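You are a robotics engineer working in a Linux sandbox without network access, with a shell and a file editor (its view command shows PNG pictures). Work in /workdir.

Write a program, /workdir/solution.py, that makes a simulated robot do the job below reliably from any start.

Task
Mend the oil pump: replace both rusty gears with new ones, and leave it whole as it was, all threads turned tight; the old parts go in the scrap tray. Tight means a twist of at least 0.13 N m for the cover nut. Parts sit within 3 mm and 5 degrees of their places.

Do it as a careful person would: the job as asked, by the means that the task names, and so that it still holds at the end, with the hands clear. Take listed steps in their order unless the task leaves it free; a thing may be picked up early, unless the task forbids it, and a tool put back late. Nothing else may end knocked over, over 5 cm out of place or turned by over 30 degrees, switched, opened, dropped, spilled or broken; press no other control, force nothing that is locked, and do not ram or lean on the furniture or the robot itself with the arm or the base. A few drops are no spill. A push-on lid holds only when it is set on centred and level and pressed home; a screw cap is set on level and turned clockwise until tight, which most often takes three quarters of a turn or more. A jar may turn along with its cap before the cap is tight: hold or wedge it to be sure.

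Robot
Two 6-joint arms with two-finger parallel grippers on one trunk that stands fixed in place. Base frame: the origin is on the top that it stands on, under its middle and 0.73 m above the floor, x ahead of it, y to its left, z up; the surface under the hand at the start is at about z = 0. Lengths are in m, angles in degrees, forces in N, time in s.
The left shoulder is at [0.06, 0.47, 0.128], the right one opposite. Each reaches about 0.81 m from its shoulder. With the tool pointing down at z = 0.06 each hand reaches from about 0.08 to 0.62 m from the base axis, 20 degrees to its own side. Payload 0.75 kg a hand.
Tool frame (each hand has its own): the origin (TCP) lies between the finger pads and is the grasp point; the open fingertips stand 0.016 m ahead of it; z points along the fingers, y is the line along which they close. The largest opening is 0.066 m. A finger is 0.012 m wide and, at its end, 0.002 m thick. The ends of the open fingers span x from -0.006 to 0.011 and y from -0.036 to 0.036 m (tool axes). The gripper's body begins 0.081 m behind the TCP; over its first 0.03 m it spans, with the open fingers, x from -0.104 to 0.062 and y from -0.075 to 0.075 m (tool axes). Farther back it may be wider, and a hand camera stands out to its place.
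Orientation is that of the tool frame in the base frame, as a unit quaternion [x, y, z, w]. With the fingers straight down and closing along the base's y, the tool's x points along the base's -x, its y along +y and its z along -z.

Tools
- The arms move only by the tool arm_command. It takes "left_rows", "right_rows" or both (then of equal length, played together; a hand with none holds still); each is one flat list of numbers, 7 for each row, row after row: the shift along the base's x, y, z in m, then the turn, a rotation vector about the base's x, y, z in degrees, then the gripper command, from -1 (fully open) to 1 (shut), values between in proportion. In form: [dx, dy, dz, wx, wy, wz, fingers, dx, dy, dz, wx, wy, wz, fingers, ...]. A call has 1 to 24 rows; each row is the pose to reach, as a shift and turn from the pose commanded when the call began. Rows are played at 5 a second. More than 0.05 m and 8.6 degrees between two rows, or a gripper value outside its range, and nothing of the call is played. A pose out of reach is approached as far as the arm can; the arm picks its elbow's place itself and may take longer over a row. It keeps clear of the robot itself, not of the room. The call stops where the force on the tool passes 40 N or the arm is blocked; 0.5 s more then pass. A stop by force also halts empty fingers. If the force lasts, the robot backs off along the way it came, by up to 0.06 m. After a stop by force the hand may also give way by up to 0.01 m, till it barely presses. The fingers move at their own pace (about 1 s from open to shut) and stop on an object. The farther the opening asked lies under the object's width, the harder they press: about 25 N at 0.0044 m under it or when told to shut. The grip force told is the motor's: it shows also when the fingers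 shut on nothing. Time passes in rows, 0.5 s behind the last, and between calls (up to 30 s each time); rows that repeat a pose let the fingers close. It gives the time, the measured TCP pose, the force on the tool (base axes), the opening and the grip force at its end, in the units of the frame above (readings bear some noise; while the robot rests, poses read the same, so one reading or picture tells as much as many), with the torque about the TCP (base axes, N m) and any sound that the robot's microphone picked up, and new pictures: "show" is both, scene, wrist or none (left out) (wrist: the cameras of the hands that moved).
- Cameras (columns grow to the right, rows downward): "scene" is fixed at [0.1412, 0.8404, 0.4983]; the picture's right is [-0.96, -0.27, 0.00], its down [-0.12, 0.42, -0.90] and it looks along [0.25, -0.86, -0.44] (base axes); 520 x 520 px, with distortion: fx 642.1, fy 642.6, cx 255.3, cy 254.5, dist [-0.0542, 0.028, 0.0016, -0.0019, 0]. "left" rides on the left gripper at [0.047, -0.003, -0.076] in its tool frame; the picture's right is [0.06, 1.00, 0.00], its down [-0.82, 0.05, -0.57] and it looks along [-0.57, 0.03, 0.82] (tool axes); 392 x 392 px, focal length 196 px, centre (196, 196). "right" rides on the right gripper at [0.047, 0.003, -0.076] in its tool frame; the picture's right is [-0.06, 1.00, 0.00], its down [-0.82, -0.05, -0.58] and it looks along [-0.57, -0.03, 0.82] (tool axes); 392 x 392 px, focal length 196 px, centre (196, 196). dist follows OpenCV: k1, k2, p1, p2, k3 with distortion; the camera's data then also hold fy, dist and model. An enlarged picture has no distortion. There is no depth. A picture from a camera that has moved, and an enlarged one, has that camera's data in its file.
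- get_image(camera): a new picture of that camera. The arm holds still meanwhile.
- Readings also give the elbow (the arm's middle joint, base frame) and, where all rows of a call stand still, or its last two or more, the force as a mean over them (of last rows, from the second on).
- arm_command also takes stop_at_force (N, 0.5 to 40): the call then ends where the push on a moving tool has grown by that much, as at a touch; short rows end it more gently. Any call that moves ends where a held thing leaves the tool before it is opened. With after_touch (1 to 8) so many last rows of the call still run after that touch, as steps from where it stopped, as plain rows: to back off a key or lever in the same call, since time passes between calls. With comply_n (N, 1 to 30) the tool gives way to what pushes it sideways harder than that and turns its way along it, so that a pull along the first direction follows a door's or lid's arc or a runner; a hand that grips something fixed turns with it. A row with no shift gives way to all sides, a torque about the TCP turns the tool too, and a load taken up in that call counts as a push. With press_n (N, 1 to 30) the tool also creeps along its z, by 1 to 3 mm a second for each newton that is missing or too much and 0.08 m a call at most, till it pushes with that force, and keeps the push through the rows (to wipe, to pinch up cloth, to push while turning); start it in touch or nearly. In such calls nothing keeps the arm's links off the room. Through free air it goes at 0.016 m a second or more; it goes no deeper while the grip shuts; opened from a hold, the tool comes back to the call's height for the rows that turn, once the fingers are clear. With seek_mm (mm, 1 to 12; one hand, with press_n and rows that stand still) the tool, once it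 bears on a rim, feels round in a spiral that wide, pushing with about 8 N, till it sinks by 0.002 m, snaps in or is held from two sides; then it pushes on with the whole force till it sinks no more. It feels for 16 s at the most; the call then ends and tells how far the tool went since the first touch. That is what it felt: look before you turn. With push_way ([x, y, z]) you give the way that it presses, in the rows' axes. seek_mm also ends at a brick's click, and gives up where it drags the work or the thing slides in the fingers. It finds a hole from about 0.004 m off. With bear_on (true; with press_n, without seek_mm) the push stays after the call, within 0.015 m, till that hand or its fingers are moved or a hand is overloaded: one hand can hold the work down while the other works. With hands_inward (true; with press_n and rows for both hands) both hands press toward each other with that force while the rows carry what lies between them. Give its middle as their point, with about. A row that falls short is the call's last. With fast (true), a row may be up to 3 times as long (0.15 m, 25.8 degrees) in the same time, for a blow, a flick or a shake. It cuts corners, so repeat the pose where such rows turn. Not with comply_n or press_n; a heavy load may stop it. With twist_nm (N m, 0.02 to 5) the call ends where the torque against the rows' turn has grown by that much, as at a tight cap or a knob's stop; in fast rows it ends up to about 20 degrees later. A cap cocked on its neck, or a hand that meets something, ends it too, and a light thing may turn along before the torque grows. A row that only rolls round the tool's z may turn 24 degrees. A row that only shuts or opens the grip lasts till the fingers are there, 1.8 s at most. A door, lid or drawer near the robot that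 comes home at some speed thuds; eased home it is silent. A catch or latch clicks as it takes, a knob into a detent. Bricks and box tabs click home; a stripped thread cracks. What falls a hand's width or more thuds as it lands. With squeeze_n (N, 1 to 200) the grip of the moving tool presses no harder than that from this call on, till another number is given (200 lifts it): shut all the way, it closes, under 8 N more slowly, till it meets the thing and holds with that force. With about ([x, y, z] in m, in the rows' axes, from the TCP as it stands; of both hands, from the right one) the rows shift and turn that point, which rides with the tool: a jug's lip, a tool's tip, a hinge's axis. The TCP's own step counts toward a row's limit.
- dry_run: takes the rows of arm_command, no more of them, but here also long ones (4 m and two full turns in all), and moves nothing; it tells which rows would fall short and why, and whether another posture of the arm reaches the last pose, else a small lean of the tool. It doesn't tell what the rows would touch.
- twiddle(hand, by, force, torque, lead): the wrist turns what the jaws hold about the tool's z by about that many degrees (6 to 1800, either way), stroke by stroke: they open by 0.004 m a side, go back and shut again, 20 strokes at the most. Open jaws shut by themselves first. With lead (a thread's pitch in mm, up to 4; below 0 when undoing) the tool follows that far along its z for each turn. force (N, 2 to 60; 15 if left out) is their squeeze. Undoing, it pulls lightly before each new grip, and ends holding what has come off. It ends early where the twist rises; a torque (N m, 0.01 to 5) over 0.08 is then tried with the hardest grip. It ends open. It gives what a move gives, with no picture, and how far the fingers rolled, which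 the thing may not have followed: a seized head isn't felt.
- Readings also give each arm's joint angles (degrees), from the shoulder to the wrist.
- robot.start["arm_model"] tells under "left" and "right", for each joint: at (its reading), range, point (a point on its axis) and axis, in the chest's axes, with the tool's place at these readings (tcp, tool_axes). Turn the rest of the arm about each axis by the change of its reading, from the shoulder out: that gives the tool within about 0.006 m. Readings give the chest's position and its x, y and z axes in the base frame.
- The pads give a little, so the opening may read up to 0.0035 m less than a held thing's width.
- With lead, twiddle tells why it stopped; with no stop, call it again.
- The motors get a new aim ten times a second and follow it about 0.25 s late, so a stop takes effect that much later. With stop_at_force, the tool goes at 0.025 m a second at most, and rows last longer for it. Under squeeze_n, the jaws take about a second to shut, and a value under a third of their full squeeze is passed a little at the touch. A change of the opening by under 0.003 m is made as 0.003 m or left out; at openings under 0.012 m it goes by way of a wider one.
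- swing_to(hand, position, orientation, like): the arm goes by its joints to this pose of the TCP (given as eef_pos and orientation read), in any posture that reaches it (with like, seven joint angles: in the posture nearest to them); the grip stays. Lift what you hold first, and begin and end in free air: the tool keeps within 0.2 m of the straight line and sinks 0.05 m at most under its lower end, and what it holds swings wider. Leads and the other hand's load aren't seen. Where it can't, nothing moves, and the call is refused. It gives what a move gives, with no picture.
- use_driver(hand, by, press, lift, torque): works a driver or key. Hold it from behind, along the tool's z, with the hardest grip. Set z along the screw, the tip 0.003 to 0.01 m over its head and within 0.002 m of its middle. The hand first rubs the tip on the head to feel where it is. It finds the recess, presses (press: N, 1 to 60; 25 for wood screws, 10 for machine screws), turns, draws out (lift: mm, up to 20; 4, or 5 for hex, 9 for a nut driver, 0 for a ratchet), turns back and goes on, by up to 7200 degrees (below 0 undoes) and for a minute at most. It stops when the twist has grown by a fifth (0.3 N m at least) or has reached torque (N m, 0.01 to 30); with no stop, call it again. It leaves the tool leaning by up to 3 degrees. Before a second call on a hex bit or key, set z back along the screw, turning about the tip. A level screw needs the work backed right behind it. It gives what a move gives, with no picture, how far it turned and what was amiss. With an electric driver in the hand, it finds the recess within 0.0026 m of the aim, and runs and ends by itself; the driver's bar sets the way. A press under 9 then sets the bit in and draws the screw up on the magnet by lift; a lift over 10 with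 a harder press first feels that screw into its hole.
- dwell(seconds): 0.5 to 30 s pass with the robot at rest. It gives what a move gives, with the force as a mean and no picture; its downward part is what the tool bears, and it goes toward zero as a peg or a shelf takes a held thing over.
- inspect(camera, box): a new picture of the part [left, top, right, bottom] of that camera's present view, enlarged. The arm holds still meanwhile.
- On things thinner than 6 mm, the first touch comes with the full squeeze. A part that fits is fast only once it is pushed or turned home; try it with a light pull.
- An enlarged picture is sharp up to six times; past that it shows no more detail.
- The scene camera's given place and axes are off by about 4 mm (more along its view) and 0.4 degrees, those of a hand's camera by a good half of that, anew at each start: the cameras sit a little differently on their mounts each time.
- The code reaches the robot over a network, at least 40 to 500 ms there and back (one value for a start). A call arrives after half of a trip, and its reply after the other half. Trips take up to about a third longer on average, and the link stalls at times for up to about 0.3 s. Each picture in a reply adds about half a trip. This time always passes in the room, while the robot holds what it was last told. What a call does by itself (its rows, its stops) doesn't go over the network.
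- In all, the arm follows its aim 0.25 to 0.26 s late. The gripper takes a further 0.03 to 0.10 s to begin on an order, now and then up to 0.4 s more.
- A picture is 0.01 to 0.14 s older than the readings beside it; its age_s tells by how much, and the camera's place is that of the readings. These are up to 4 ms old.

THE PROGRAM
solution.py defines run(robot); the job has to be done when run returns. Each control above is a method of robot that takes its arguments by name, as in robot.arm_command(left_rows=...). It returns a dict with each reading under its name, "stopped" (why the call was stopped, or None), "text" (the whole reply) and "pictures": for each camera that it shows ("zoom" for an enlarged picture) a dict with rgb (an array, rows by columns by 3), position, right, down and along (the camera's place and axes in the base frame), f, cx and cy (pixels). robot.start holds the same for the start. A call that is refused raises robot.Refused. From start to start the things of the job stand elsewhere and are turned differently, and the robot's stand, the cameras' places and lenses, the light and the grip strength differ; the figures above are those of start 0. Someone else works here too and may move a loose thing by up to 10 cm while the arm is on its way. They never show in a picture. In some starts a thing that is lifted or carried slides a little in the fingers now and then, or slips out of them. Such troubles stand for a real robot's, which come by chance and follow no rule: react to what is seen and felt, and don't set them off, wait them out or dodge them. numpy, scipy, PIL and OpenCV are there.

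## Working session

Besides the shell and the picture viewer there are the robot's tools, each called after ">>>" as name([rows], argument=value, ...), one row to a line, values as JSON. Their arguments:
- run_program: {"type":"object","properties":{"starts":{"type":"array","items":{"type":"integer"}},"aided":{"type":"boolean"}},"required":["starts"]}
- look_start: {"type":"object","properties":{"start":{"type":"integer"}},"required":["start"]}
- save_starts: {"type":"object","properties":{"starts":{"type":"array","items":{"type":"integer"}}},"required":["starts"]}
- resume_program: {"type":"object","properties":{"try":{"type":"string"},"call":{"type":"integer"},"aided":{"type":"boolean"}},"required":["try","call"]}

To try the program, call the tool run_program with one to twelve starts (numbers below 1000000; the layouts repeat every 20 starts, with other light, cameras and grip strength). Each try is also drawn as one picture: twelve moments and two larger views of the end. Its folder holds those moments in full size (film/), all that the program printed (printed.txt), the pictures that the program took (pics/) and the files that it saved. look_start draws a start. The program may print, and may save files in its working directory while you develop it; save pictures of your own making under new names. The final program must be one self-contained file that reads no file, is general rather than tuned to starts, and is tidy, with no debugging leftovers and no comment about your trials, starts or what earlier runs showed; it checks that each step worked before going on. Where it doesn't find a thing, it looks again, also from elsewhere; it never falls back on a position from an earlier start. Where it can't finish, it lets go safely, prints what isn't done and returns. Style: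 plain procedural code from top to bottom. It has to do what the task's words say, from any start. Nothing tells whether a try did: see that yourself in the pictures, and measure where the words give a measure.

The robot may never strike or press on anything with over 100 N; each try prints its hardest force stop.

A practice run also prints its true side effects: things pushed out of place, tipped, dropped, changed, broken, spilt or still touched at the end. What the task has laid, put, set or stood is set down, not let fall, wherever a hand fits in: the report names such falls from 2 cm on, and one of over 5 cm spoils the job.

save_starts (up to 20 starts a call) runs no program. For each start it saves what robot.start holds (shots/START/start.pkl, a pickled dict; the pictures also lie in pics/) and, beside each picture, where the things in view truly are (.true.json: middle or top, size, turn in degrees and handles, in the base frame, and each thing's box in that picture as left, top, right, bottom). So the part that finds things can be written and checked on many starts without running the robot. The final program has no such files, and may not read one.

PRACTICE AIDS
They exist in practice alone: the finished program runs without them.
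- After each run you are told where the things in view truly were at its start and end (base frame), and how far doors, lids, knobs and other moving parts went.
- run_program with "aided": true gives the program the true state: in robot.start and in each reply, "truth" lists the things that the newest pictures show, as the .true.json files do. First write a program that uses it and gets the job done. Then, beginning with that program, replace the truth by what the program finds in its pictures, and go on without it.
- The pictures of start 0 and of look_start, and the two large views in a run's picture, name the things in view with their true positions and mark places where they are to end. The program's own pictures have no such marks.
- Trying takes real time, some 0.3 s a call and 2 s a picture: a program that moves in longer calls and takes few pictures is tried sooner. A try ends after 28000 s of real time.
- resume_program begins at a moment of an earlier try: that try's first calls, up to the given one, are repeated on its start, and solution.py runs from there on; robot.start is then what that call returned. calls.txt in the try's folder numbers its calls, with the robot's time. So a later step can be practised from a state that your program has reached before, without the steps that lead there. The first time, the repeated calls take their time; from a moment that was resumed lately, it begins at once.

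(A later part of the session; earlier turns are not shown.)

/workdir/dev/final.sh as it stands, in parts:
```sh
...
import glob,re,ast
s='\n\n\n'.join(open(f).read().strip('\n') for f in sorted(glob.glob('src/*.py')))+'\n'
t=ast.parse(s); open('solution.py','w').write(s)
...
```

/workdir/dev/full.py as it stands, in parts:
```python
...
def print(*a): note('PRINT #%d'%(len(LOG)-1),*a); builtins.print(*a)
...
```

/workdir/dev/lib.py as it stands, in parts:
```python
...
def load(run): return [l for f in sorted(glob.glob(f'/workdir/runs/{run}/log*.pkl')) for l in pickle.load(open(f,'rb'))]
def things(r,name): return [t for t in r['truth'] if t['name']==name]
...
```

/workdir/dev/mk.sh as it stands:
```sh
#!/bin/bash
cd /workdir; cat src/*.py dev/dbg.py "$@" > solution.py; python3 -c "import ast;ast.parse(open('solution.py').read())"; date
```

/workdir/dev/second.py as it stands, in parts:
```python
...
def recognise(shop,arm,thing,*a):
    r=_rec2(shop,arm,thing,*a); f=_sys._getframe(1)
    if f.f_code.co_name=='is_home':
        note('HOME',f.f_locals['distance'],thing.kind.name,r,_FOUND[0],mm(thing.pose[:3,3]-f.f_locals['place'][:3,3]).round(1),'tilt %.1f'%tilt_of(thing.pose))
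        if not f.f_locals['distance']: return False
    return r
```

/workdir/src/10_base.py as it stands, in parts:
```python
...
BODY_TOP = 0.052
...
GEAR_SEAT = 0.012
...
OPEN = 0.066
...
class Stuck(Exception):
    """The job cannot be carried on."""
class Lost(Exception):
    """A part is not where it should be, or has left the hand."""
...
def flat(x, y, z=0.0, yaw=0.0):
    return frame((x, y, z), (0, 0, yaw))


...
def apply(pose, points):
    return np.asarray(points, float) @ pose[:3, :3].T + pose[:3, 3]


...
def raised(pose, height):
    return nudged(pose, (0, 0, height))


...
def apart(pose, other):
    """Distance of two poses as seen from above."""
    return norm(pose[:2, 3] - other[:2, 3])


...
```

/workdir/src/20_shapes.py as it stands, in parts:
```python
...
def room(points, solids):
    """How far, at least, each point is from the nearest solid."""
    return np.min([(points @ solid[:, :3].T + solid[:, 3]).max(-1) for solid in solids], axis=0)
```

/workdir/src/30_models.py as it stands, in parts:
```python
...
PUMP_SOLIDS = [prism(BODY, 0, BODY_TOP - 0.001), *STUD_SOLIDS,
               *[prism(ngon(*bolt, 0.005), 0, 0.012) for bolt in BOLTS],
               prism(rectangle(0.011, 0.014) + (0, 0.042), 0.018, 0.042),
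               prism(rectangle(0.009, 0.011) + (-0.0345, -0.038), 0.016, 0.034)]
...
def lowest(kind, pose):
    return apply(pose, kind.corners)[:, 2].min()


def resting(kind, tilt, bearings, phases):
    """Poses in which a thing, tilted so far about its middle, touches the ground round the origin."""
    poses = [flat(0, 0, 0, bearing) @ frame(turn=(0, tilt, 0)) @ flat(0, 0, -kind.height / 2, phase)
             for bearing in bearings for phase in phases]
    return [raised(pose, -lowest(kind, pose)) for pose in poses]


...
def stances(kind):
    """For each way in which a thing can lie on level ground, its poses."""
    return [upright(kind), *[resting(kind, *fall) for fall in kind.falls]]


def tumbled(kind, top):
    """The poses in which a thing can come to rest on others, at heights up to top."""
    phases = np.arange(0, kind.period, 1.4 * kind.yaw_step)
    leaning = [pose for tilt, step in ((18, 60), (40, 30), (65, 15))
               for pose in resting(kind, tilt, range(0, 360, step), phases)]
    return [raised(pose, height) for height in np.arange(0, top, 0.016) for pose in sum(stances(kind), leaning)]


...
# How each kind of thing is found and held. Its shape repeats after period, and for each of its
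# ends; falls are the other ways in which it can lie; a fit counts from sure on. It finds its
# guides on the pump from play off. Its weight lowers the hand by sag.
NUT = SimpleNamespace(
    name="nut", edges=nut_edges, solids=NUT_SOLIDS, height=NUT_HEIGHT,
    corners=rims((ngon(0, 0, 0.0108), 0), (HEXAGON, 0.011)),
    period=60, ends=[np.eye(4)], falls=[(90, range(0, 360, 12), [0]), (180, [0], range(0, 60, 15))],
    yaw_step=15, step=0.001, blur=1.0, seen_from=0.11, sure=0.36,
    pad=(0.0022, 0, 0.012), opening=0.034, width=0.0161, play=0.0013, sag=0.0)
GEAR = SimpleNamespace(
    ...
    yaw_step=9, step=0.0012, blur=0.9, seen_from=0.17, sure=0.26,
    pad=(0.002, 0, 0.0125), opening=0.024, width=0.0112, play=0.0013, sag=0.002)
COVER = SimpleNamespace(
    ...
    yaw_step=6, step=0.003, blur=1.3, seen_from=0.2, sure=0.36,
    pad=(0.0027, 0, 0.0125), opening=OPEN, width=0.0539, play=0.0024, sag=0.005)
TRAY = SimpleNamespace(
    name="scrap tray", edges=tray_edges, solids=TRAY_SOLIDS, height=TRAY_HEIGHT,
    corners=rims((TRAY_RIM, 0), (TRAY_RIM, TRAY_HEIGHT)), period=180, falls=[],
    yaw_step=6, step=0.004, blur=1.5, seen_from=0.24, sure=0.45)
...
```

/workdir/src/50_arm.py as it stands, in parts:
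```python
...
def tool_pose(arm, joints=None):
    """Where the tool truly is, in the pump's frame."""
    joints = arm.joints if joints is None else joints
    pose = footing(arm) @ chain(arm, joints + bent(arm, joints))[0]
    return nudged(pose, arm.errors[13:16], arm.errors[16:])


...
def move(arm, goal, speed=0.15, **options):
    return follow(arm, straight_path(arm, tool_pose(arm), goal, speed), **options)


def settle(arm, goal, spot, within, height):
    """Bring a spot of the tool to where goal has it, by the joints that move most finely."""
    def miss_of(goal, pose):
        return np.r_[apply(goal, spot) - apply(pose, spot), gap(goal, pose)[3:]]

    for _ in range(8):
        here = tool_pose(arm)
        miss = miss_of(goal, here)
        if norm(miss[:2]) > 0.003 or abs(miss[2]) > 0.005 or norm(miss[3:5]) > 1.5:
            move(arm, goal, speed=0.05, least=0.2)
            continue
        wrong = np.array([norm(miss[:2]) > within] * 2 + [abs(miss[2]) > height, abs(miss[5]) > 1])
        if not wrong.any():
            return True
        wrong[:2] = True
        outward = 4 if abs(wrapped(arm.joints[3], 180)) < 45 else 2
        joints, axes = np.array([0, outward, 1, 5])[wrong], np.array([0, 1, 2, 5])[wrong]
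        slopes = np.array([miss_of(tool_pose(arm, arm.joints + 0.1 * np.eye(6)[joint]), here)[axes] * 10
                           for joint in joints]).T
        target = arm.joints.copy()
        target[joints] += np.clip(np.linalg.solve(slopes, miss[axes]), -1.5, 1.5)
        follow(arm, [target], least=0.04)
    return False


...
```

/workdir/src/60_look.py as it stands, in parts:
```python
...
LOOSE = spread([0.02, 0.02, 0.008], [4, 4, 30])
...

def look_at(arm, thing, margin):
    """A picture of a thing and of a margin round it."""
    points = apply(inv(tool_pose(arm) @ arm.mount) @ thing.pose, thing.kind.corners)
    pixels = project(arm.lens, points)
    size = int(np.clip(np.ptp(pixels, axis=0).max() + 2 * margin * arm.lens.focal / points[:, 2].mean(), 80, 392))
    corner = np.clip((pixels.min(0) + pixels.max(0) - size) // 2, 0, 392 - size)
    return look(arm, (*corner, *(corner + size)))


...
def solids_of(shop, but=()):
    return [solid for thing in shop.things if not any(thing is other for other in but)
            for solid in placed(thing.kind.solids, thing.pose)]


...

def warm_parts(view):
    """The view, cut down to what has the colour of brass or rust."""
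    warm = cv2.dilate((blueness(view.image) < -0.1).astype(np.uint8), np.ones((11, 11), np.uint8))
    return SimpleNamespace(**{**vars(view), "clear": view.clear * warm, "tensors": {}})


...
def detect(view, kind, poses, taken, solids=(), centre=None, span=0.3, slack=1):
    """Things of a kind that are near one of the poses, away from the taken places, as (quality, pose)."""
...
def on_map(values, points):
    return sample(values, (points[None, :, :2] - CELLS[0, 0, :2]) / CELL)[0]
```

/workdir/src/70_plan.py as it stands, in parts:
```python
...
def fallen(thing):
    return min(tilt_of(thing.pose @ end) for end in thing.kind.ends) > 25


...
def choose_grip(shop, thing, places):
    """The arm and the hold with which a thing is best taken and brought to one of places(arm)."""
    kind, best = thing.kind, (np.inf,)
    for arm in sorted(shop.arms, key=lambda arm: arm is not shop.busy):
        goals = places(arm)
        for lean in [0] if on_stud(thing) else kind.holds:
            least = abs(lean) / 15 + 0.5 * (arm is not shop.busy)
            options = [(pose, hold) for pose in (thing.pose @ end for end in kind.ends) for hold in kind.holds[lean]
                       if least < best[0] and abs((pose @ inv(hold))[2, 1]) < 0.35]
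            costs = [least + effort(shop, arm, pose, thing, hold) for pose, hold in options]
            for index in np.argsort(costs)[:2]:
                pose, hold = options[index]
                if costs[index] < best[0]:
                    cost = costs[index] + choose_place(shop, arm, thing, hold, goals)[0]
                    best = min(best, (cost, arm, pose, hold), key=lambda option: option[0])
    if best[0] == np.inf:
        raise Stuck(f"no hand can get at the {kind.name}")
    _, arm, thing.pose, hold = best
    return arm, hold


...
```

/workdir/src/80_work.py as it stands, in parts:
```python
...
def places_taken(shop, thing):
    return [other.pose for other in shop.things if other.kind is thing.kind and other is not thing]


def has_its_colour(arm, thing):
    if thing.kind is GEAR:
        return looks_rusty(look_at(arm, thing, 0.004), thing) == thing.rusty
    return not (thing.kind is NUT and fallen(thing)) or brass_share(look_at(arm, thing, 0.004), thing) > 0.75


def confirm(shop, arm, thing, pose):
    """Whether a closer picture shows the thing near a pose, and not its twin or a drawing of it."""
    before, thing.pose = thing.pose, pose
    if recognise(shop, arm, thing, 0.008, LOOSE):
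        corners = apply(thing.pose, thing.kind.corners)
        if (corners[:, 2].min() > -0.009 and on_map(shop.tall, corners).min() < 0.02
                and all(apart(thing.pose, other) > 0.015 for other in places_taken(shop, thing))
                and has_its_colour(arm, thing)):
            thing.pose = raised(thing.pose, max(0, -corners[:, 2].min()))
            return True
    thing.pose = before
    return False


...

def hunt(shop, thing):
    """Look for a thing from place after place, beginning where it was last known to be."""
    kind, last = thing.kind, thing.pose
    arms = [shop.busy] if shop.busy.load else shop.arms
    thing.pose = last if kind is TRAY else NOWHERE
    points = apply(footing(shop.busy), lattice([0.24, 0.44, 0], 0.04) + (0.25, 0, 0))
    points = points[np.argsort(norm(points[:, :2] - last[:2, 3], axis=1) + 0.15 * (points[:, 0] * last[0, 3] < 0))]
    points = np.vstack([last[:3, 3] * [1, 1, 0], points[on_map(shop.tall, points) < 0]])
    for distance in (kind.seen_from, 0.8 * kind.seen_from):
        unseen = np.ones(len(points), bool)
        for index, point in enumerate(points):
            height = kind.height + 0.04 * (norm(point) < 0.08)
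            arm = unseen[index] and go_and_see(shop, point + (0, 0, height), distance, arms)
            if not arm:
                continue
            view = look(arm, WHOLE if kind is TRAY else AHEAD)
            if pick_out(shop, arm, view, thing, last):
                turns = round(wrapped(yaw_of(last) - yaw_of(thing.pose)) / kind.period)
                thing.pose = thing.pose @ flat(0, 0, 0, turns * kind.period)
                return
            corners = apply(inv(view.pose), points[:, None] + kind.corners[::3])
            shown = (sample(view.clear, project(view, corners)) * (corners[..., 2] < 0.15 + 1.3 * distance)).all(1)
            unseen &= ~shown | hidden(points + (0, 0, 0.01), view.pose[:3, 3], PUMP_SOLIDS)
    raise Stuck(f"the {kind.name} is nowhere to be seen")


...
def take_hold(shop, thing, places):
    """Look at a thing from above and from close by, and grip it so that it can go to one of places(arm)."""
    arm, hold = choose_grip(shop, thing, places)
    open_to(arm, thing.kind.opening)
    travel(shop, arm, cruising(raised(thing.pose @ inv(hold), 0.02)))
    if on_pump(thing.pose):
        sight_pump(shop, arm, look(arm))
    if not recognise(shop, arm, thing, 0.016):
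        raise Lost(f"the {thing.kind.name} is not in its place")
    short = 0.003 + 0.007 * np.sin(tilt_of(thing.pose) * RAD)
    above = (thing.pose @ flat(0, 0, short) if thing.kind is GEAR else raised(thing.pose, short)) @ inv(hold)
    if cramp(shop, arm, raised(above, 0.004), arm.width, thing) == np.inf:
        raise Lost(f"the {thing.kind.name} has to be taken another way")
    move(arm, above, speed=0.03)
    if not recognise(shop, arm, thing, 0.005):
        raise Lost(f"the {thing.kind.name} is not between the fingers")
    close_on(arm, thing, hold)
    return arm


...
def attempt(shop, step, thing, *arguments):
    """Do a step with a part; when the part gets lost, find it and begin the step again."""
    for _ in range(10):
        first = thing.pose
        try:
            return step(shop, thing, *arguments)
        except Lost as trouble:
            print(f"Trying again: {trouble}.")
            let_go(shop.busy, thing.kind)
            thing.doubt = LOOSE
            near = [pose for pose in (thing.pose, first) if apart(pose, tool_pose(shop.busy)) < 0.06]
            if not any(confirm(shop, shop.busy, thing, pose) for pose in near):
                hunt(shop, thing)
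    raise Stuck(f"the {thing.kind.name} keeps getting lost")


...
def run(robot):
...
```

```bash
cd /workdir && cp -r src old/src7 && python3 - <<'P'
import glob
F={p:open(p).read() for p in glob.glob('src/*.py')}
def sub(a,b,n=1):
    ps=[p for p in F if a in F[p]]; assert sum(F[p].count(a) for p in ps)==n,(a,ps)
    for p in ps: F[p]=F[p].replace(a,b)
sub('''    """The poses in which a thing can come to rest on others, at heights up to top."""
    phases = np.arange(0, kind.period, 1.4 * kind.yaw_step)
    leaning = [pose for tilt, step in ((18, 60), (40, 30), (65, 15))
               for pose in resting(kind, tilt, range(0, 360, step), phases)]
    return [raised(pose, height) for height in np.arange(0, top, 0.016) for pose in sum(stances(kind), leaning)]
''','''    """For each tilt at which a thing can come to rest on others, its poses at heights up to top."""
    phases = np.arange(0, kind.period, 1.4 * kind.yaw_step)
    leaning = [resting(kind, tilt, range(0, 360, step), phases)
               for tilt, step in ((15, 60), (30, 30), (47, 24), (67, 15))]
    return [[raised(pose, height) for height in np.arange(0, top, 0.016) for pose in poses]
            for poses in stances(kind) + leaning]
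''')
sub('''def look_at(arm, thing, margin):
    """A picture of a thing and of a margin round it."""
    points = apply(inv(tool_pose(arm) @ arm.mount) @ thing.pose, thing.kind.corners)
''','''def look_at(arm, thing, margin, place=None):
    """A picture of a thing, or of a place where it may be, and of a margin round it."""
    points = apply(inv(tool_pose(arm) @ arm.mount) @ (thing.pose if place is None else place), thing.kind.corners)
''')
s=F['src/80_work.py']; a=s.index('def confirm('); b=s.index('def hunt(')
F['src/80_work.py']=s[:a]+'''def can_be_there(shop, thing):
    """Whether a thing's pose keeps it out of the table, the pump's walls, tall things and its twin."""
    corners, floor = apply(thing.pose, thing.kind.corners), 0
    if room(corners.mean(0), PUMP_SOLIDS[:1]) < 0.003:
        floor = BODY_TOP if fallen(thing) else GEAR_SEAT
    return (corners[:, 2].min() > floor - 0.009 and on_map(shop.tall, corners).min() < 0.02
            and all(apart(thing.pose, other) > 0.015 for other in places_taken(shop, thing)))


def confirm(shop, arm, thing, pose):
    """Whether a closer picture shows the thing near a pose, and not its twin or a drawing of it."""
    before, thing.pose = thing.pose, pose
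    found = recognise(shop, arm, thing, 0.008, LOOSE) and can_be_there(shop, thing) and has_its_colour(arm, thing)
    thing.pose = raised(thing.pose, max(0, -lowest(thing.kind, thing.pose))) if found else before
    return found


def pick_out(shop, arm, view, thing, last):
    """Find a thing anywhere on the table in a picture, or in a closer one on top of others near its last place."""
    kind, taken, solids = thing.kind, places_taken(shop, thing), PUMP_SOLIDS + solids_of(shop, [thing])
    view = likely_parts(view, thing)
    sightings = [sighting for poses in stances(kind) for sighting in detect(view, kind, poses, taken, solids)]
    if kind is not TRAY and apart(view.pose, last) < 0.14:
        top = 0.085 if norm(last[:2, 3]) < 0.12 else 0.03
        view = likely_parts(look_at(arm, thing, min(80 * kind.step, 0.14), flat(*last[:2, 3], top / 2)), thing)
        for poses in tumbled(kind, top):
            sightings += detect(view, kind, poses, taken, solids, last[:2, 3], 0.04, 4)
    sightings.sort(key=lambda sighting: -sighting[0])
    return any(confirm(shop, arm, thing, pose) for _, pose in sightings[:10])


'''+s[b:]
sub('''def warm_parts(view):
    """The view, cut down to what has the colour of brass or rust."""
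''','''def likely_parts(view, thing):
    """The view; for a thing of the colour of brass or rust, only what has that colour."""
    if thing.kind is not NUT and not thing.rusty:
        return view
''')
sub('raise Stuck(f"no hand can get at the {kind.name}")','raise Lost(f"no hand can get at the {kind.name}")')
sub('raise Stuck(f"the {thing.kind.name} keeps getting lost")','raise Stuck(f"every try with the {thing.kind.name} has failed")')
sub('''            move(arm, goal, speed=0.05, least=0.2)
            continue
''','''            if move(arm, goal, speed=0.05, least=0.2)["stopped"]:
                return False
            continue
''')
sub("short = 0.003 + 0.007 *","short = thing.kind.hover + 0.007 *")
sub("opening=0.034, width","hover=0.003, opening=0.034, width")
sub("opening=0.024, width","hover=0.003, opening=0.024, width")
sub("opening=OPEN, width","hover=0.012, opening=OPEN, width")
sub('''# ends; falls are the other ways in which it can lie; a fit counts from sure on. It finds its
# guides on the pump from play off. Its weight lowers the hand by sag.
''','''# ends; falls are the other ways in which it can lie; a fit counts from sure on. The fingers pause
# for a last look at hover short of the grip. It finds its guides on the pump from play off. Its
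# weight lowers the hand by sag.
''')
for p in F: open(p,'w').write(F[p])
P
dev/final.sh; cat dev/inject.py
```

```text
unused ['run']
long []
1696 lines
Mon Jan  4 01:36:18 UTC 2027

# drop injection (development only)
_lift=lift; _RNG=None; _SEEN=set(); _STEP=[0]
PROB={'nut':0.3,'cover':0.35,'gear':0.3}
_attempt=attempt
def attempt(*a): _STEP[0]+=1; return _attempt(*a)
def lift(arm,thing):
    global _RNG
    if _RNG is None: _RNG=np.random.default_rng(int(abs(LOG[0][2]['pictures']['scene']['rgb'].astype(np.int64).sum()))%100003)
    if _STEP[0] in _SEEN: return _lift(arm,thing)
    _SEEN.add(_STEP[0])
    if _RNG.random()>PROB[thing.kind.name]: return _lift(arm,thing)
    side=_RNG.random()<(0.6 if thing.kind is NUT else 0.35); h=_RNG.uniform(.025,.07); d=_RNG.uniform(.01,.07)
    if side:
        _lift(arm,thing); here=tool_pose(arm)
        way=(apply(footing(arm),arm.pivots[0])-here[:3,3]) if on_pump(thing.pose) else -here[:3,3]; way[2]=0
        move(arm,nudged(here,way/norm(way)*d))
    else:
        here=tool_pose(arm); arm.load,arm.hold=thing,inv(here)@thing.pose
        move(arm,raised(here,min(h,cruising(here,thing,arm.hold)[2,3]-here[2,3])),speed=.06)
    note('#%d'%(len(LOG)-1),'INJECT',thing.kind.name,_ps(thing.pose))
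    arm.load=None; set_fingers(arm,arm.width+.005); arm.load=thing
    set_fingers(arm,0)
    raise Lost('injected drop did not drop')
def _cf(r,b,s,a,t,p):
    return '%s %s from %s'%(t.kind.name,r,_ps(p))
_wrap('confirm',_cf)
_hunt=hunt
def hunt(shop,thing):
    try: return _hunt(shop,thing)
    finally:
        name={'nut':'cover nut','cover':'pump cover','scrap tray':'scrap tray'}.get(thing.kind.name) or ('rusty gear' if thing.rusty else 'bright gear')
        if _P is not None:
            r=SPY.get_image(camera='scene')
            note('#%d'%(len(LOG)-1),'WHERE',name,[(mm(apply(inv(_P),t['centre'])).round().tolist(),t.get('tilt')) for t in things(r,name) if 'centre' in t])
```

```bash
cd /workdir && sed -i 's/period=180, falls=\[\],/period=180, ends=[np.eye(4)], falls=[],/' src/30_models.py && grep -n -A3 "^TRAY = " src/30_models.py && echo "PROB={'nut':0.06,'cover':0.3,'gear':0.4}" > dev/prob.py && dev/final.sh && cp solution.py old/clean8.py && dev/mk.sh dev/full.py dev/inject.py dev/prob.py
```

```text
192:TRAY = SimpleNamespace(
193-    name="scrap tray", edges=tray_edges, solids=TRAY_SOLIDS, height=TRAY_HEIGHT,
194-    corners=rims((TRAY_RIM, 0), (TRAY_RIM, TRAY_HEIGHT)), period=180, ends=[np.eye(4)], falls=[],
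195-    yaw_step=6, step=0.004, blur=1.5, seen_from=0.24, sure=0.45)
unused ['run']
long []
1696 lines
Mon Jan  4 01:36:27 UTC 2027
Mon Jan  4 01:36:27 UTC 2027
```

>>> run_program(starts=[132,134,120,143,144,145,147,149,150,153], aided=true)

```text
start 132: the program ran to its end; ended at 465 s after 239 calls; force stops 1, the hardest at 49 N; side effects: none; picture: runs/024_start132/film.png
truly, at the start (base frame, m): bright gear middle [0.392, -0.255, 0.027], turned 33.0 degrees; bright gear middle [0.137, -0.231, 0.027], turned 40.0 degrees; pump cover middle [0.208, -0.001, 0.059], turned -75.0 degrees; cover nut middle [0.196, 0.047, 0.072], turned -75.0 degrees; cover nut middle [0.221, -0.048, 0.072], turned -75.0 degrees; w scrap top [0.159, 0.266, 0.004], turned -75.0 degrees; leaflet middle [0.488, 0.022, 0.133], turned -69.0 degrees; gear board middle [0.291, -0.237, 0.01], turned -75.0 degrees; scrap tray middle [0.159, 0.266, 0.018], turned -75.0 degrees
truly, at the end (base frame, m): bright gear middle [0.392, -0.255, 0.027], turned 33.0 degrees; bright gear middle [0.137, -0.231, 0.027], turned 40.0 degrees; pump cover middle [0.122, -0.063, 0.015], turned -13.0 degrees; cover nut middle [0.09, 0.098, 0.006], turned -135.0 degrees; rusty gear middle [0.204, 0.014, 0.039], turned -75.0 degrees; rusty gear middle [0.212, -0.016, 0.039], turned -57.0 degrees; w scrap top [0.159, 0.266, 0.004], turned -75.0 degrees; leaflet middle [0.488, 0.022, 0.133], turned -69.0 degrees; scrap tray middle [0.159, 0.266, 0.018], turned -75.0 degrees; gear board middle [0.291, -0.237, 0.01], turned -75.0 degrees
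Trying again: the cover slipped out of the fingers.
Trying again: the cover does not come up as it should.
Trying again: no hand can get at the cover.
Trying again: no hand can get at the cover.
Trying again: no hand can get at the cover.
Trying again: no hand can get at the cover.
Trying again: no hand can get at the cover.
Trying again: no hand can get at the cover.
Stopped: the right arm cannot reach a place where it is needed. Not done: take off the cover; scrap a rusty gear; scrap a rusty gear; fit a new gear; fit a new gear; put the cover back; tighten a cover nut; tighten a cover nut.
t 464.4 calls 240

start 134: the program ran to its end; ended at 936 s after 549 calls; force stops 0; side effects: none; picture: runs/024_start134/film.png
truly, at the start (base frame, m): bright gear middle [0.135, -0.278, 0.027], turned -115.0 degrees; bright gear middle [0.144, -0.13, 0.027], turned 23.0 degrees; pump cover middle [0.226, 0.024, 0.059], turned -93.0 degrees; cover nut middle [0.228, 0.073, 0.072], turned -93.0 degrees; cover nut middle [0.224, -0.025, 0.072], turned -93.0 degrees; w scrap top [0.258, 0.293, 0.004], turned -93.0 degrees; leaflet middle [0.464, -0.089, 0.133], turned -102.0 degrees; gear board middle [0.235, -0.226, 0.01], turned -93.0 degrees; scrap tray middle [0.258, 0.293, 0.018], turned -93.0 degrees
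truly, at the end (base frame, m): pump cover middle [0.226, 0.025, 0.059], turned -92.0 degrees; cover nut middle [0.228, 0.073, 0.072], turned -101.0 degrees; cover nut middle [0.224, -0.025, 0.072], turned -101.0 degrees; rusty gear middle [0.268, 0.266, 0.031], turned -92.0 degrees; rusty gear middle [0.27, 0.327, 0.031], turned -48.0 degrees; w scrap top [0.258, 0.293, 0.004], turned -93.0 degrees; scrap tray middle [0.258, 0.293, 0.018], turned -93.0 degrees; gear board middle [0.235, -0.226, 0.01], turned -93.0 degrees; leaflet middle [0.464, -0.089, 0.133], turned -102.0 degrees
Trying again: the cover slipped out of the fingers.
The pump is mended.
t 936.2 calls 550

start 120: the program ran to its end; ended at 1011 s after 635 calls; force stops 0; side effects: none; picture: runs/024_start120/film.png
truly, at the start (base frame, m): bright gear middle [0.249, -0.365, 0.027], turned -69.0 degrees; bright gear middle [0.396, -0.014, 0.027], turned -167.0 degrees; pump cover middle [0.284, 0.031, 0.059], turned -100.0 degrees; cover nut middle [0.293, 0.079, 0.072], turned -100.0 degrees; cover nut middle [0.275, -0.017, 0.072], turned -100.0 degrees; rusty gear middle [0.287, 0.046, 0.039], turned -100.0 degrees; rusty gear middle [0.281, 0.016, 0.039], turned -82.0 degrees; w scrap top [0.353, 0.293, 0.004], turned -100.0 degrees; gear board middle [0.258, -0.218, 0.01], turned -100.0 degrees; scrap tray middle [0.353, 0.293, 0.018], turned -100.0 degrees; leaflet middle [0.555, 0.039, 0.133], turned -101.0 degrees
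truly, at the end (base frame, m): bright gear middle [0.286, 0.046, 0.039], turned -28.0 degrees; bright gear middle [0.281, 0.016, 0.039], turned -81.0 degrees; pump cover middle [0.284, 0.031, 0.059], turned -100.0 degrees; cover nut middle [0.293, 0.079, 0.072], turned -107.0 degrees; cover nut middle [0.275, -0.017, 0.072], turned -122.0 degrees; rusty gear middle [0.355, 0.264, 0.031], turned -55.0 degrees; rusty gear middle [0.367, 0.323, 0.031], turned -55.0 degrees; w scrap top [0.353, 0.293, 0.004], turned -100.0 degrees; scrap tray middle [0.353, 0.293, 0.018], turned -100.0 degrees; gear board middle [0.258, -0.218, 0.01], turned -100.0 degrees
Trying again: the cover slipped out of the fingers.
Trying again: the cover slipped out of the fingers.
The pump is mended.
t 1011.2 calls 636

start 143: the program ran to its end; ended at 720 s after 415 calls; force stops 0; side effects: none; picture: runs/024_start143/film.png
truly, at the start (base frame, m): bright gear middle [0.226, -0.163, 0.027], turned -169.0 degrees; bright gear middle [0.173, -0.262, 0.027], turned -69.0 degrees; pump cover middle [0.274, -0.036, 0.059], turned -98.0 degrees; cover nut middle [0.281, 0.013, 0.072], turned -98.0 degrees; cover nut middle [0.267, -0.084, 0.072], turned -98.0 degrees; rusty gear middle [0.276, -0.02, 0.039], turned -98.0 degrees; rusty gear middle [0.272, -0.051, 0.039], turned -80.0 degrees; w scrap top [0.331, 0.229, 0.004], turned -98.0 degrees; leaflet middle [0.511, -0.043, 0.133], turned -89.0 degrees; scrap tray middle [0.331, 0.229, 0.018], turned -98.0 degrees; gear board middle [0.259, -0.286, 0.01], turned -98.0 degrees
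truly, at the end (base frame, m): bright gear middle [0.216, -0.205, 0.018], turned 166.0 degrees; bright gear middle [0.173, -0.262, 0.027], turned -69.0 degrees; pump cover middle [0.176, 0.135, 0.007], turned -97.0 degrees; cover nut middle [0.161, 0.039, 0.006], turned -164.0 degrees; cover nut middle [0.086, -0.11, 0.006], turned 12.0 degrees; rusty gear middle [0.339, 0.2, 0.031], turned 137.0 degrees; rusty gear middle [0.347, 0.259, 0.031], turned -54.0 degrees; w scrap top [0.331, 0.229, 0.004], turned -98.0 degrees; gear board middle [0.259, -0.286, 0.01], turned -98.0 degrees; scrap tray middle [0.331, 0.229, 0.018], turned -98.0 degrees; leaflet middle [0.511, -0.043, 0.133], turned -89.0 degrees
Trying again: the cover slipped out of the fingers.
Trying again: the gear slipped out of the fingers.
Trying again: the gear is not in its place.
Trying again: the gear has to be taken another way.
Trying again: the gear has to be taken another way.
Trying again: the gear has to be taken another way.
Trying again: the gear has to be taken another way.
Trying again: the gear has to be taken another way.
Trying again: the gear has to be taken another way.
Trying again: the gear has to be taken another way.
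Trying again: the gear has to be taken another way.
Trying again: the gear has to be taken another way.
Stopped: every try with the gear has failed. Not done: fit a new gear; fit a new gear; put the cover back; tighten a cover nut; tighten a cover nut.
t 719.8 calls 416

start 144: the program ran to its end; ended at 1212 s after 694 calls; force stops 0; side effects: none; picture: runs/024_start144/film.png
truly, at the start (base frame, m): bright gear middle [0.113, -0.098, 0.027], turned -50.0 degrees; bright gear middle [0.297, -0.187, 0.027], turned -170.0 degrees; pump cover middle [0.271, -0.061, 0.059], turned -82.0 degrees; cover nut middle [0.264, -0.013, 0.072], turned -82.0 degrees; cover nut middle [0.278, -0.11, 0.072], turned -82.0 degrees; rusty gear middle [0.269, -0.046, 0.039], turned -82.0 degrees; rusty gear middle [0.273, -0.076, 0.039], turned -64.0 degrees; w scrap top [0.253, 0.209, 0.004], turned -82.0 degrees; gear board middle [0.326, -0.306, 0.01], turned -82.0 degrees; scrap tray middle [0.253, 0.209, 0.018], turned -82.0 degrees; leaflet middle [0.572, -0.121, 0.133], turned -83.0 degrees
truly, at the end (base frame, m): bright gear middle [0.269, -0.046, 0.039], turned -119.0 degrees; pump cover middle [0.272, -0.061, 0.059], turned -82.0 degrees; cover nut middle [0.264, -0.013, 0.072], turned 136.0 degrees; cover nut middle [0.278, -0.11, 0.072], turned -86.0 degrees; rusty gear middle [0.269, 0.182, 0.031], turned -82.0 degrees; rusty gear middle [0.262, 0.236, 0.031], turned -32.0 degrees; w scrap top [0.253, 0.209, 0.004], turned -82.0 degrees; gear board middle [0.326, -0.314, 0.01], turned -84.0 degrees; scrap tray middle [0.253, 0.209, 0.018], turned -82.0 degrees
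Trying again: the gear slipped out of the fingers.
Trying again: the gear slipped out of the fingers.
Trying again: the cover slipped out of the fingers.
The pump is mended.
t 1212.0 calls 695

start 145: the program ran to its end; ended at 1245 s after 684 calls; force stops 0; side effects: none; picture: runs/024_start145/film.png
truly, at the start (base frame, m): bright gear middle [0.268, 0.075, 0.027], turned -73.0 degrees; bright gear middle [0.179, -0.101, 0.027], turned -146.0 degrees; pump cover middle [0.298, -0.063, 0.059], turned -91.0 degrees; cover nut middle [0.299, -0.014, 0.072], turned -91.0 degrees; cover nut middle [0.298, -0.112, 0.072], turned -91.0 degrees; rusty gear middle [0.298, -0.048, 0.039], turned -91.0 degrees; rusty gear middle [0.298, -0.079, 0.039], turned -73.0 degrees; w scrap top [0.321, 0.206, 0.004], turned -91.0 degrees; scrap tray middle [0.321, 0.206, 0.018], turned -91.0 degrees; leaflet middle [0.543, -0.066, 0.133], turned -104.0 degrees; gear board middle [0.316, -0.314, 0.01], turned -91.0 degrees
truly, at the end (base frame, m): bright gear middle [0.299, -0.048, 0.039], turned -94.0 degrees; bright gear middle [0.298, -0.079, 0.039], turned -142.0 degrees; pump cover middle [0.299, -0.064, 0.059], turned -91.0 degrees; cover nut middle [0.299, -0.014, 0.072], turned 145.0 degrees; cover nut middle [0.298, -0.112, 0.072], turned -98.0 degrees; rusty gear middle [0.332, 0.18, 0.031], turned -44.0 degrees; rusty gear middle [0.331, 0.236, 0.031], turned -42.0 degrees; w scrap top [0.321, 0.206, 0.004], turned -91.0 degrees; gear board middle [0.316, -0.314, 0.01], turned -91.0 degrees; scrap tray middle [0.321, 0.206, 0.018], turned -91.0 degrees
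Trying again: the nut slipped out of the fingers.
Trying again: the nut is only half turned over.
The pump is mended.
t 1245.1 calls 685

start 147: the program ran to its end; ended at 1065 s after 628 calls; force stops 0; side effects: none; picture: runs/024_start147/film.png
truly, at the start (base frame, m): bright gear middle [0.435, -0.172, 0.027], turned -80.0 degrees; bright gear middle [0.261, -0.362, 0.027], turned 76.0 degrees; pump cover middle [0.227, -0.002, 0.059], turned -81.0 degrees; cover nut middle [0.219, 0.046, 0.072], turned -81.0 degrees; cover nut middle [0.235, -0.051, 0.072], turned -81.0 degrees; rusty gear middle [0.225, 0.013, 0.039], turned -81.0 degrees; rusty gear middle [0.23, -0.017, 0.039], turned -63.0 degrees; w scrap top [0.204, 0.267, 0.004], turned -81.0 degrees; leaflet middle [0.49, 0.153, 0.133], turned -96.0 degrees; gear board middle [0.287, -0.246, 0.01], turned -81.0 degrees; scrap tray middle [0.204, 0.267, 0.018], turned -81.0 degrees
truly, at the end (base frame, m): bright gear middle [0.225, 0.013, 0.039], turned -9.0 degrees; pump cover middle [0.228, -0.002, 0.059], turned -81.0 degrees; cover nut middle [0.219, 0.046, 0.072], turned -179.0 degrees; cover nut middle [0.235, -0.051, 0.072], turned -88.0 degrees; rusty gear middle [0.207, 0.249, 0.031], turned -81.0 degrees; rusty gear middle [0.21, 0.292, 0.022], turned -117.0 degrees; w scrap top [0.204, 0.267, 0.004], turned -81.0 degrees; scrap tray middle [0.204, 0.267, 0.018], turned -81.0 degrees; gear board middle [0.287, -0.246, 0.01], turned -81.0 degrees; leaflet middle [0.49, 0.153, 0.133], turned -96.0 degrees
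Trying again: the gear slipped out of the fingers.
Trying again: the gear slipped out of the fingers.
Trying again: the gear did not stay where it was set down.
The pump is mended.
t 1065.0 calls 629

start 149: the program ran to its end; ended at 387 s after 224 calls; force stops 0; side effects: none; picture: runs/024_start149/film.png
truly, at the start (base frame, m): bright gear middle [0.221, -0.072, 0.027], turned -10.0 degrees; bright gear middle [0.055, -0.302, 0.027], turned -167.0 degrees; pump cover middle [0.254, 0.025, 0.059], turned -104.0 degrees; cover nut middle [0.266, 0.073, 0.072], turned -104.0 degrees; cover nut middle [0.242, -0.022, 0.072], turned -104.0 degrees; rusty gear middle [0.258, 0.04, 0.039], turned -104.0 degrees; rusty gear middle [0.25, 0.011, 0.039], turned -86.0 degrees; w scrap top [0.338, 0.283, 0.004], turned -104.0 degrees; leaflet middle [0.532, -0.097, 0.133], turned -118.0 degrees; gear board middle [0.213, -0.222, 0.01], turned -104.0 degrees; scrap tray middle [0.338, 0.283, 0.018], turned -104.0 degrees
truly, at the end (base frame, m): bright gear middle [0.221, -0.073, 0.027], turned -10.0 degrees; bright gear middle [0.055, -0.302, 0.027], turned -167.0 degrees; pump cover middle [0.254, 0.025, 0.059], turned -104.0 degrees; cover nut middle [0.152, 0.056, 0.006], turned -163.0 degrees; cover nut middle [0.255, -0.062, 0.013], turned -159.0 degrees; rusty gear middle [0.258, 0.04, 0.039], turned -104.0 degrees; rusty gear middle [0.25, 0.011, 0.039], turned -86.0 degrees; w scrap top [0.338, 0.283, 0.004], turned -104.0 degrees; scrap tray middle [0.338, 0.283, 0.018], turned -104.0 degrees; gear board middle [0.213, -0.222, 0.01], turned -104.0 degrees; leaflet middle [0.532, -0.097, 0.133], turned -118.0 degrees
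Trying again: the nut slipped out of the fingers.
Trying again: no hand can get at the nut.
Trying again: no hand can get at the nut.
Trying again: no hand can get at the nut.
Trying again: no hand can get at the nut.
Trying again: no hand can get at the nut.
Trying again: no hand can get at the nut.
Trying again: no hand can get at the nut.
Trying again: no hand can get at the nut.
Trying again: no hand can get at the nut.
Stopped: every try with the nut has failed. Not done: take off a cover nut; take off the cover; scrap a rusty gear; scrap a rusty gear; fit a new gear; fit a new gear; put the cover back; tighten a cover nut; tighten a cover nut.
t 387.0 calls 225

start 150: the program ran to its end; ended at 1229 s after 731 calls; force stops 1, the hardest at 40 N; side effects: none; picture: runs/024_start150/film.png
truly, at the start (base frame, m): bright gear middle [0.142, -0.356, 0.027], turned -48.0 degrees; bright gear middle [0.183, -0.204, 0.027], turned -119.0 degrees; pump cover middle [0.209, -0.062, 0.059], turned -88.0 degrees; cover nut middle [0.208, -0.013, 0.072], turned -88.0 degrees; cover nut middle [0.211, -0.111, 0.072], turned -88.0 degrees; rusty gear middle [0.209, -0.047, 0.039], turned -88.0 degrees; rusty gear middle [0.21, -0.078, 0.039], turned -70.0 degrees; w scrap top [0.222, 0.208, 0.004], turned -88.0 degrees; gear board middle [0.236, -0.312, 0.01], turned -88.0 degrees; leaflet middle [0.476, -0.164, 0.133], turned -103.0 degrees; scrap tray middle [0.222, 0.208, 0.018], turned -88.0 degrees
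truly, at the end (base frame, m): bright gear middle [0.209, -0.047, 0.039], turned -53.0 degrees; pump cover middle [0.209, -0.062, 0.059], turned -88.0 degrees; cover nut middle [0.208, -0.013, 0.072], turned -95.0 degrees; cover nut middle [0.211, -0.111, 0.072], turned -93.0 degrees; rusty gear middle [0.236, 0.182, 0.031], turned -88.0 degrees; rusty gear middle [0.235, 0.241, 0.031], turned -80.0 degrees; w scrap top [0.222, 0.208, 0.004], turned -88.0 degrees; gear board middle [0.236, -0.312, 0.01], turned -88.0 degrees; scrap tray middle [0.222, 0.208, 0.018], turned -88.0 degrees; leaflet middle [0.476, -0.164, 0.133], turned -103.0 degrees
Trying again: the cover slipped out of the fingers.
Trying again: the gear slipped out of the fingers.
Trying again: the gear slipped out of the fingers.
Trying again: the gear slipped out of the fingers.
Trying again: the cover slipped out of the fingers.
The pump is mended.
t 1228.8 calls 732

start 153: the program ran to its end; ended at 885 s after 567 calls; force stops 0; side effects: none; picture: runs/024_start153/film.png
truly, at the start (base frame, m): bright gear middle [0.218, -0.062, 0.027], turned -122.0 degrees; bright gear middle [0.121, -0.26, 0.027], turned 32.0 degrees; pump cover middle [0.248, 0.075, 0.059], turned -94.0 degrees; cover nut middle [0.252, 0.124, 0.072], turned -94.0 degrees; cover nut middle [0.244, 0.027, 0.072], turned -94.0 degrees; rusty gear middle [0.249, 0.091, 0.039], turned -94.0 degrees; rusty gear middle [0.247, 0.06, 0.039], turned -76.0 degrees; w scrap top [0.289, 0.343, 0.004], turned -94.0 degrees; scrap tray middle [0.289, 0.343, 0.018], turned -94.0 degrees; gear board middle [0.249, -0.175, 0.01], turned -94.0 degrees; leaflet middle [0.532, -0.068, 0.133], turned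 -103.0 degrees
truly, at the end (base frame, m): pump cover middle [0.248, 0.076, 0.059], turned -94.0 degrees; cover nut middle [0.252, 0.124, 0.072], turned -100.0 degrees; cover nut middle [0.244, 0.027, 0.072], turned -99.0 degrees; rusty gear middle [0.299, 0.374, 0.031], turned -49.0 degrees; w scrap top [0.289, 0.343, 0.004], turned -94.0 degrees; scrap tray middle [0.289, 0.343, 0.018], turned -94.0 degrees; gear board middle [0.249, -0.175, 0.01], turned -94.0 degrees
Trying again: the gear slipped out of the fingers.
The pump is mended.
t 885.0 calls 568
```

```bash
cd /workdir && dev/final.sh >/dev/null; for d in runs/024_*; do echo $d; grep -E "INJECT|hunt |limit at" $d/notes.txt | grep -v arm_command | cut -c1-120; done
```

```text
runs/024_start120
#190 INJECT cover (-0.6 -0.4 88.8 y-0.2 t0.6)
#403 INJECT cover (-122.7 -118.7 39.6 y-0.5 t0.2)
runs/024_start132
#181 INJECT cover (44.0 -28.1 95.0 y0.2 t0.9)
#192 t373 hunt cover(0.1 -0.0 38.6 y0.4 t3.0)ERR [-37.1  99.   30.5] y-62 tilt 166 cpu 26.8
# 207 STOPPED stopped in row 5 (right hand): the force on the tool passed its limit at 49 N (the readings are from after
runs/024_start134
#330 INJECT cover (233.1 -145.8 59.2 y0.5 t0.1)
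runs/024_start143
#199 INJECT cover (54.2 -16.0 93.0 y0.1 t1.1)
#210 t360 hunt cover(6.0 -80.3 3.5 y14.6 t5.8)ERR [ 1.7  0.2 -0.5] y-0 tilt 6 cpu 27.3
#242 INJECT gear (-43.0 -19.0 82.8 y-0.3 t1.0)
#262 t475 hunt gear(99.1 -220.1 25.7 y-14.6 t90.7)ERR [-4.5  1.6  8.4] y11 tilt 90 cpu 53.2
#348 t631 hunt gear(204.1 -36.5 21.6 y-11.7 t91.5)ERR [1.8 0.  2.9] y12 tilt 90 cpu 28.7
runs/024_start144
#238 INJECT gear (14.0 -0.3 53.7 y6.4 t0.7)
#280 INJECT gear (65.9 4.6 96.3 y19.8 t0.8)
#317 t591 hunt gear(109.2 145.6 17.6 y8.9 t88.8)ERR [3.6 1.5 0.2] y-12 tilt 90 cpu 191.0
#421 INJECT cover (134.1 -64.0 100.8 y0.1 t0.2)
#432 t797 hunt cover(136.7 -65.5 4.2 y10.4 t7.6)ERR [-0.2 -0.7  0.1] y0 tilt 8 cpu 10.9
runs/024_start145
#475 INJECT nut (-14.9 -54.6 93.6 y1.6 t0.2)
#487 t855 hunt nut(-10.4 -123.5 11.2 y-1.1 t178.7)ERR [-0.7 -0.3 -0.7] y-20 tilt 180 cpu 25.4
#521 t936 hunt nut(-20.2 -126.7 10.7 y126.7 t96.0)ERR [-0.8 -2.5  1.1] y-28 tilt 90 cpu 11.7
runs/024_start147
#318 t540 hunt gear(-309.2 10.0 22.2 y0.3 t88.9)ERR [-0.   2.5  0.7] y0 tilt 90 cpu 21.1
runs/024_start149
#169 INJECT nut (93.5 -6.4 90.8 y112.8 t2.9)
#184 t328 hunt nut(83.8 21.3 8.0 y119.1 t0.6)ERR [-0.3 -0.7  1. ] y-6 tilt 0 cpu 17.7
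runs/024_start150
#190 INJECT cover (-0.7 -0.7 95.4 y0.1 t0.3)
#255 INJECT gear (3.1 -3.4 83.9 y19.4 t1.0)
#268 t439 hunt gear(-3.9 0.5 39.2 y2.6 t49.5)ERR [ 2.6  0.8 -1.3] y13 tilt 49 cpu 36.4
#325 INJECT gear (140.1 -29.8 58.0 y5.9 t0.1)
#337 t572 hunt gear(154.9 -97.7 23.1 y10.2 t90.5)ERR [0.8 1.9 3.9] y2 tilt 86 cpu 32.7
# 359 STOPPED stopped in row 3 (right hand): the force on the tool passed its limit at 40 N (the readings are from after
#420 INJECT gear (292.3 -75.5 65.2 y4.4 t0.5)
#434 t744 hunt gear(263.8 -144.9 20.4 y-12.8 t91.2)ERR [2.3 1.6 1.9] y10 tilt 90 cpu 30.4
#506 INJECT cover (154.1 -111.2 38.3 y-0.3 t0.2)
runs/024_start153
#206 INJECT gear (-15.4 0.2 42.7 y0.1 t0.4)
```

```bash
cd /workdir; grep -E "^#(3[3-6][0-9]) " runs/024_start143/notes.txt | grep -v detect | cut -c1-150 | head -24; echo; grep -B5 -A1 "359 STOPPED" runs/024_start150/notes.txt | cut -c1-150; grep -E "^#36[0-9]" runs/024_start150/notes.txt | cut -c1-150 | head -4
```

```text
#330 t614 lower above -0.7 calls 3 miss [-0.4 -1.5  0.7  0.4 -0.6 -0.1] w11.0 F[-0.3, 0.6, 5.3] M[0.08, 0.11, 0.0] 
#334 t617 recognise gear True 0.57 (-302.1 34.2 3.9 y43.9 t0.1) ERR [ 0.2  3.  -0.1] y-0 tilt 0 
#335 t617 recognise scrap tray True 0.77 (-267.9 22.4 -0.6 y0.0 t0.1) ERR [ 2.5  2.8 -1.1] y0 tilt 0 
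#335 t617 attempt DONE cpu 1.5
#335 t617 choose_grip right slant 0 
#336 t621 fly l (-470.3 -67.9 275.9) h67 lean1 q[9, -28, 108, 0, 99, -24] miss [-2.4  1.5  2.9 -0.6 -0.   0.4] calls 1 
#337 t625 fly r (130.4 -30.4 108.5) h163 lean0 q[63, 3, 111, 0, 65, 1] miss [ 1.  -0.2  0.5 -0.3  0.2 -0. ] calls 1 
#338 t625 recognise gear False 0.03 (133.3 -31.2 0.0 y0.6 t0.0) ERR [-42.1   2.7   9. ] y-11 tilt 90 
#342 t628 recognise gear False 0.0 (133.3 -31.2 0.0 y0.6 t0.0) ERR [-42.1   2.7   9. ] y-11 tilt 90 
#342 t628 confirm gear False from (133.3 -31.2 0.0 y0.6 t0.0) 
#343 t628 recognise gear False 0.01 (133.3 -31.2 0.0 y0.6 t0.0) ERR [-42.1   2.7   9. ] y-11 tilt 90 
#343 t628 confirm gear False from (133.3 -31.2 0.0 y0.6 t0.0) 
#344 t631 fly r (135.5 -31.1 224.0) h150 lean0 q[62, -3, 95, 1, 87, 14] miss [-2.1 -0.1  0.  -0.   0.2 -0. ] calls 1 
#347 t631 recognise gear True 0.46 (204.1 -36.5 21.6 y168.3 t91.5) ERR [1.8 0.  2.9] y12 tilt 90 
#348 t631 confirm gear True from (203.8 -36.8 19.4 y177.1 t90.5) 
#348 t631 hunt gear(204.1 -36.5 21.6 y-11.7 t91.5)ERR [1.8 0.  2.9] y12 tilt 90 cpu 28.7
#349 WHERE bright gear [([175.0, -34.0, 18.0], 90), ([238.0, -69.0, 27.0], 0)]
#349 t631 choose_grip right slant 40 
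#350 t664 fly r (204.9 -33.1 111.7) h174 lean40 q[36, -24, 148, 50, 40, -66] miss [ 0.7 -1.3  0.1 -0.6 -0.2  0. ] calls 1 
#351 t664 recognise gear True 0.58 (145.4 -31.6 23.3 y-178.2 t90.8) ERR [-3.1  0.1  5. ] y-10 tilt 90 
#355 t667 recognise gear True 0.58 (146.2 -31.6 23.5 y-178.3 t90.7) ERR [-2.3  0.1  5.2] y-10 tilt 90 
#356 t667 confirm gear True from (145.4 -31.6 23.3 y-178.2 t90.8) 
#356 t667 choose_grip right slant 42 
#357 t670 fly r (201.5 -33.6 108.8) h175 lean42 q[36, -23, 148, 54, 40, -70] miss [ 0.4 -0.5  2.9 -0.1  0.5  0.2] calls 1 

#338 t572 choose_grip right slant 45 cpu 1.6
#340 t614 fly r (156.1 -102.6 108.6) h-78 lean44 q[112, -10, 139, -53, 69, -62] miss [-0.4 -0.2  2.5  0.2  0.3 -0.1] calls 2 
#341 t614 recognise gear True 0.3 (141.6 -48.1 17.4 y13.5 t89.0) ERR [-1.3 -1.2 -1.2] y6 tilt 86 
#343 t618 recognise gear True 0.57 (139.7 -49.3 17.7 y12.5 t86.4) ERR [-1.5 -1.6  0.3] y4 tilt 86 
#351 t630 settle False calls 8 miss [ 2.7  2.1 -2.3  0.1 -0.6 -0.2] 
# 359 STOPPED stopped in row 3 (right hand): the force on the tool passed its limit at 40 N (the readings are from after the stop); the commanded pose
# 359 arm_command stopped in row 3 (right hand): the force on the tool passed its limit at 40 N (the readings are from after the stop); the commanded 
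#360 t642 settle True calls 1 miss [ 2.6  0.8 -2.6 -0.  -0.5 -0.1] 
#361 t643 take_hold r (149.6 -104.9 31.3) h-79 lean41 q[110, 3, 143, -58, 55, -47] w10.8 F[-2.1, 5.6, 12.6] M[0.14, -0.37, 0.02] cpu 2.2
#363 t645 measure_hold True 0.15 change [ 4.5  0.6  5.  -1.9 -1.8 -0.6] (149.3 -39.8 99.5 y13.8 t83.1) ERR [-0.4 -0.9  1.7] y10 tilt 83 
#363 t645 lift r (158.7 -101.9 115.6) h-81 lean40 q[109, -12, 136, -47, 70, -67] w10.8 F[0.8, -3.0, -0.3] M[-0.01, 0.17, 0.03] 
```

```bash
cd /workdir/dev && cat > t2.py <<'P'
from lib import *
for d in sorted(glob.glob('/workdir/runs/0[12]*/notes.txt')):
    N=open(d).read(); run=d.split('/')[-2]
    if int(run[:3])<16 or not ('the gear is not in its place' in N or 'the gear is not between' in N): continue
    L=load(run)
    if 'truth' not in L[0][2]: continue
    cv=things(L[0][2],'pump cover')[0]; P=flat(*cv['centre'][:2],0,cv['yaw'])
    n=int([l for l in N.split('\n') if 'the gear is not in its place' in l or 'the gear is not between' in l][0].split()[1][1:]); seq=[]
    for i in range(n+1):
        s=sorted((*(apply(inv(P),t['centre'])*200).round().astype(int)*5,) for t in things(L[i][2],'bright gear') if 'centre' in t) if 'truth' in L[i][2] else []
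        for x in s:
            x=[int(v) for v in x]; e=[q for q in seq if q[0]==x]
            if e: e[0][2]=i
            else: seq.append([x,i,i])
    print(run,n,[q for q in seq if q[0][2]<35][:7])
P
python3 t2.py
```

```text
Traceback (most recent call last):
  File "/workdir/dev/t2.py", line 6, in <module>
    if 'truth' not in L[0][2]: continue
                      ~^^^
IndexError: list index out of range
```

```bash
cd /workdir/dev && sed -i "s/if 'truth' not in L\[0\]\[2\]/if not L or 'truth' not in L[0][2]/" t2.py && python3 t2.py; grep -h -B1 -E "PRINT.*gear is not (in its|between)" ../runs/01[6-9]*/notes.txt ../runs/02*/notes.txt | grep recognise | cut -c1-130
```

```text
020_start101 271 [[[135, 10, 25], 0, 269], [[320, 185, 25], 0, 271], [[145, -60, 20], 270, 271]]
020_start105 287 [[[-135, -30, 25], 0, 258], [[40, -120, 25], 0, 117], [[-20, -155, 20], 118, 287]]
023_start148 305 [[[80, -145, 25], 0, 303], [[135, 45, 25], 0, 276], [[30, -215, 20], 304, 305]]
024_start143 338 [[[130, -30, 25], 0, 199], [[240, -70, 25], 0, 338], [[175, -35, 20], 200, 338]]
#281 t455 recognise gear False 0.01 (363.8 -21.9 0.0 y12.7 t0.0) ERR [-0.3 57.  -0. ] y-16 tilt 179 
#269 t487 recognise gear False 0.01 (208.1 96.2 0.0 y25.6 t0.0) ERR [  10.7 -102.2    9. ] y-13 tilt 90 
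#271 t442 recognise gear False 0.01 (138.2 10.4 0.0 y7.9 t0.0) ERR [-8.9 70.2  8. ] y11 tilt 94 
#287 t482 recognise gear False 0.0 (40.1 -119.2 0.0 y16.7 t0.0) ERR [61.4 34.2  9. ] y5 tilt 90 
#305 t506 recognise gear False 0.0 (77.1 -149.6 0.0 y11.2 t0.0) ERR [48.8 66.8  9. ] y8 tilt 90 
#338 t625 recognise gear False 0.03 (133.3 -31.2 0.0 y0.6 t0.0) ERR [-42.1   2.7   9. ] y-11 tilt 90 
```

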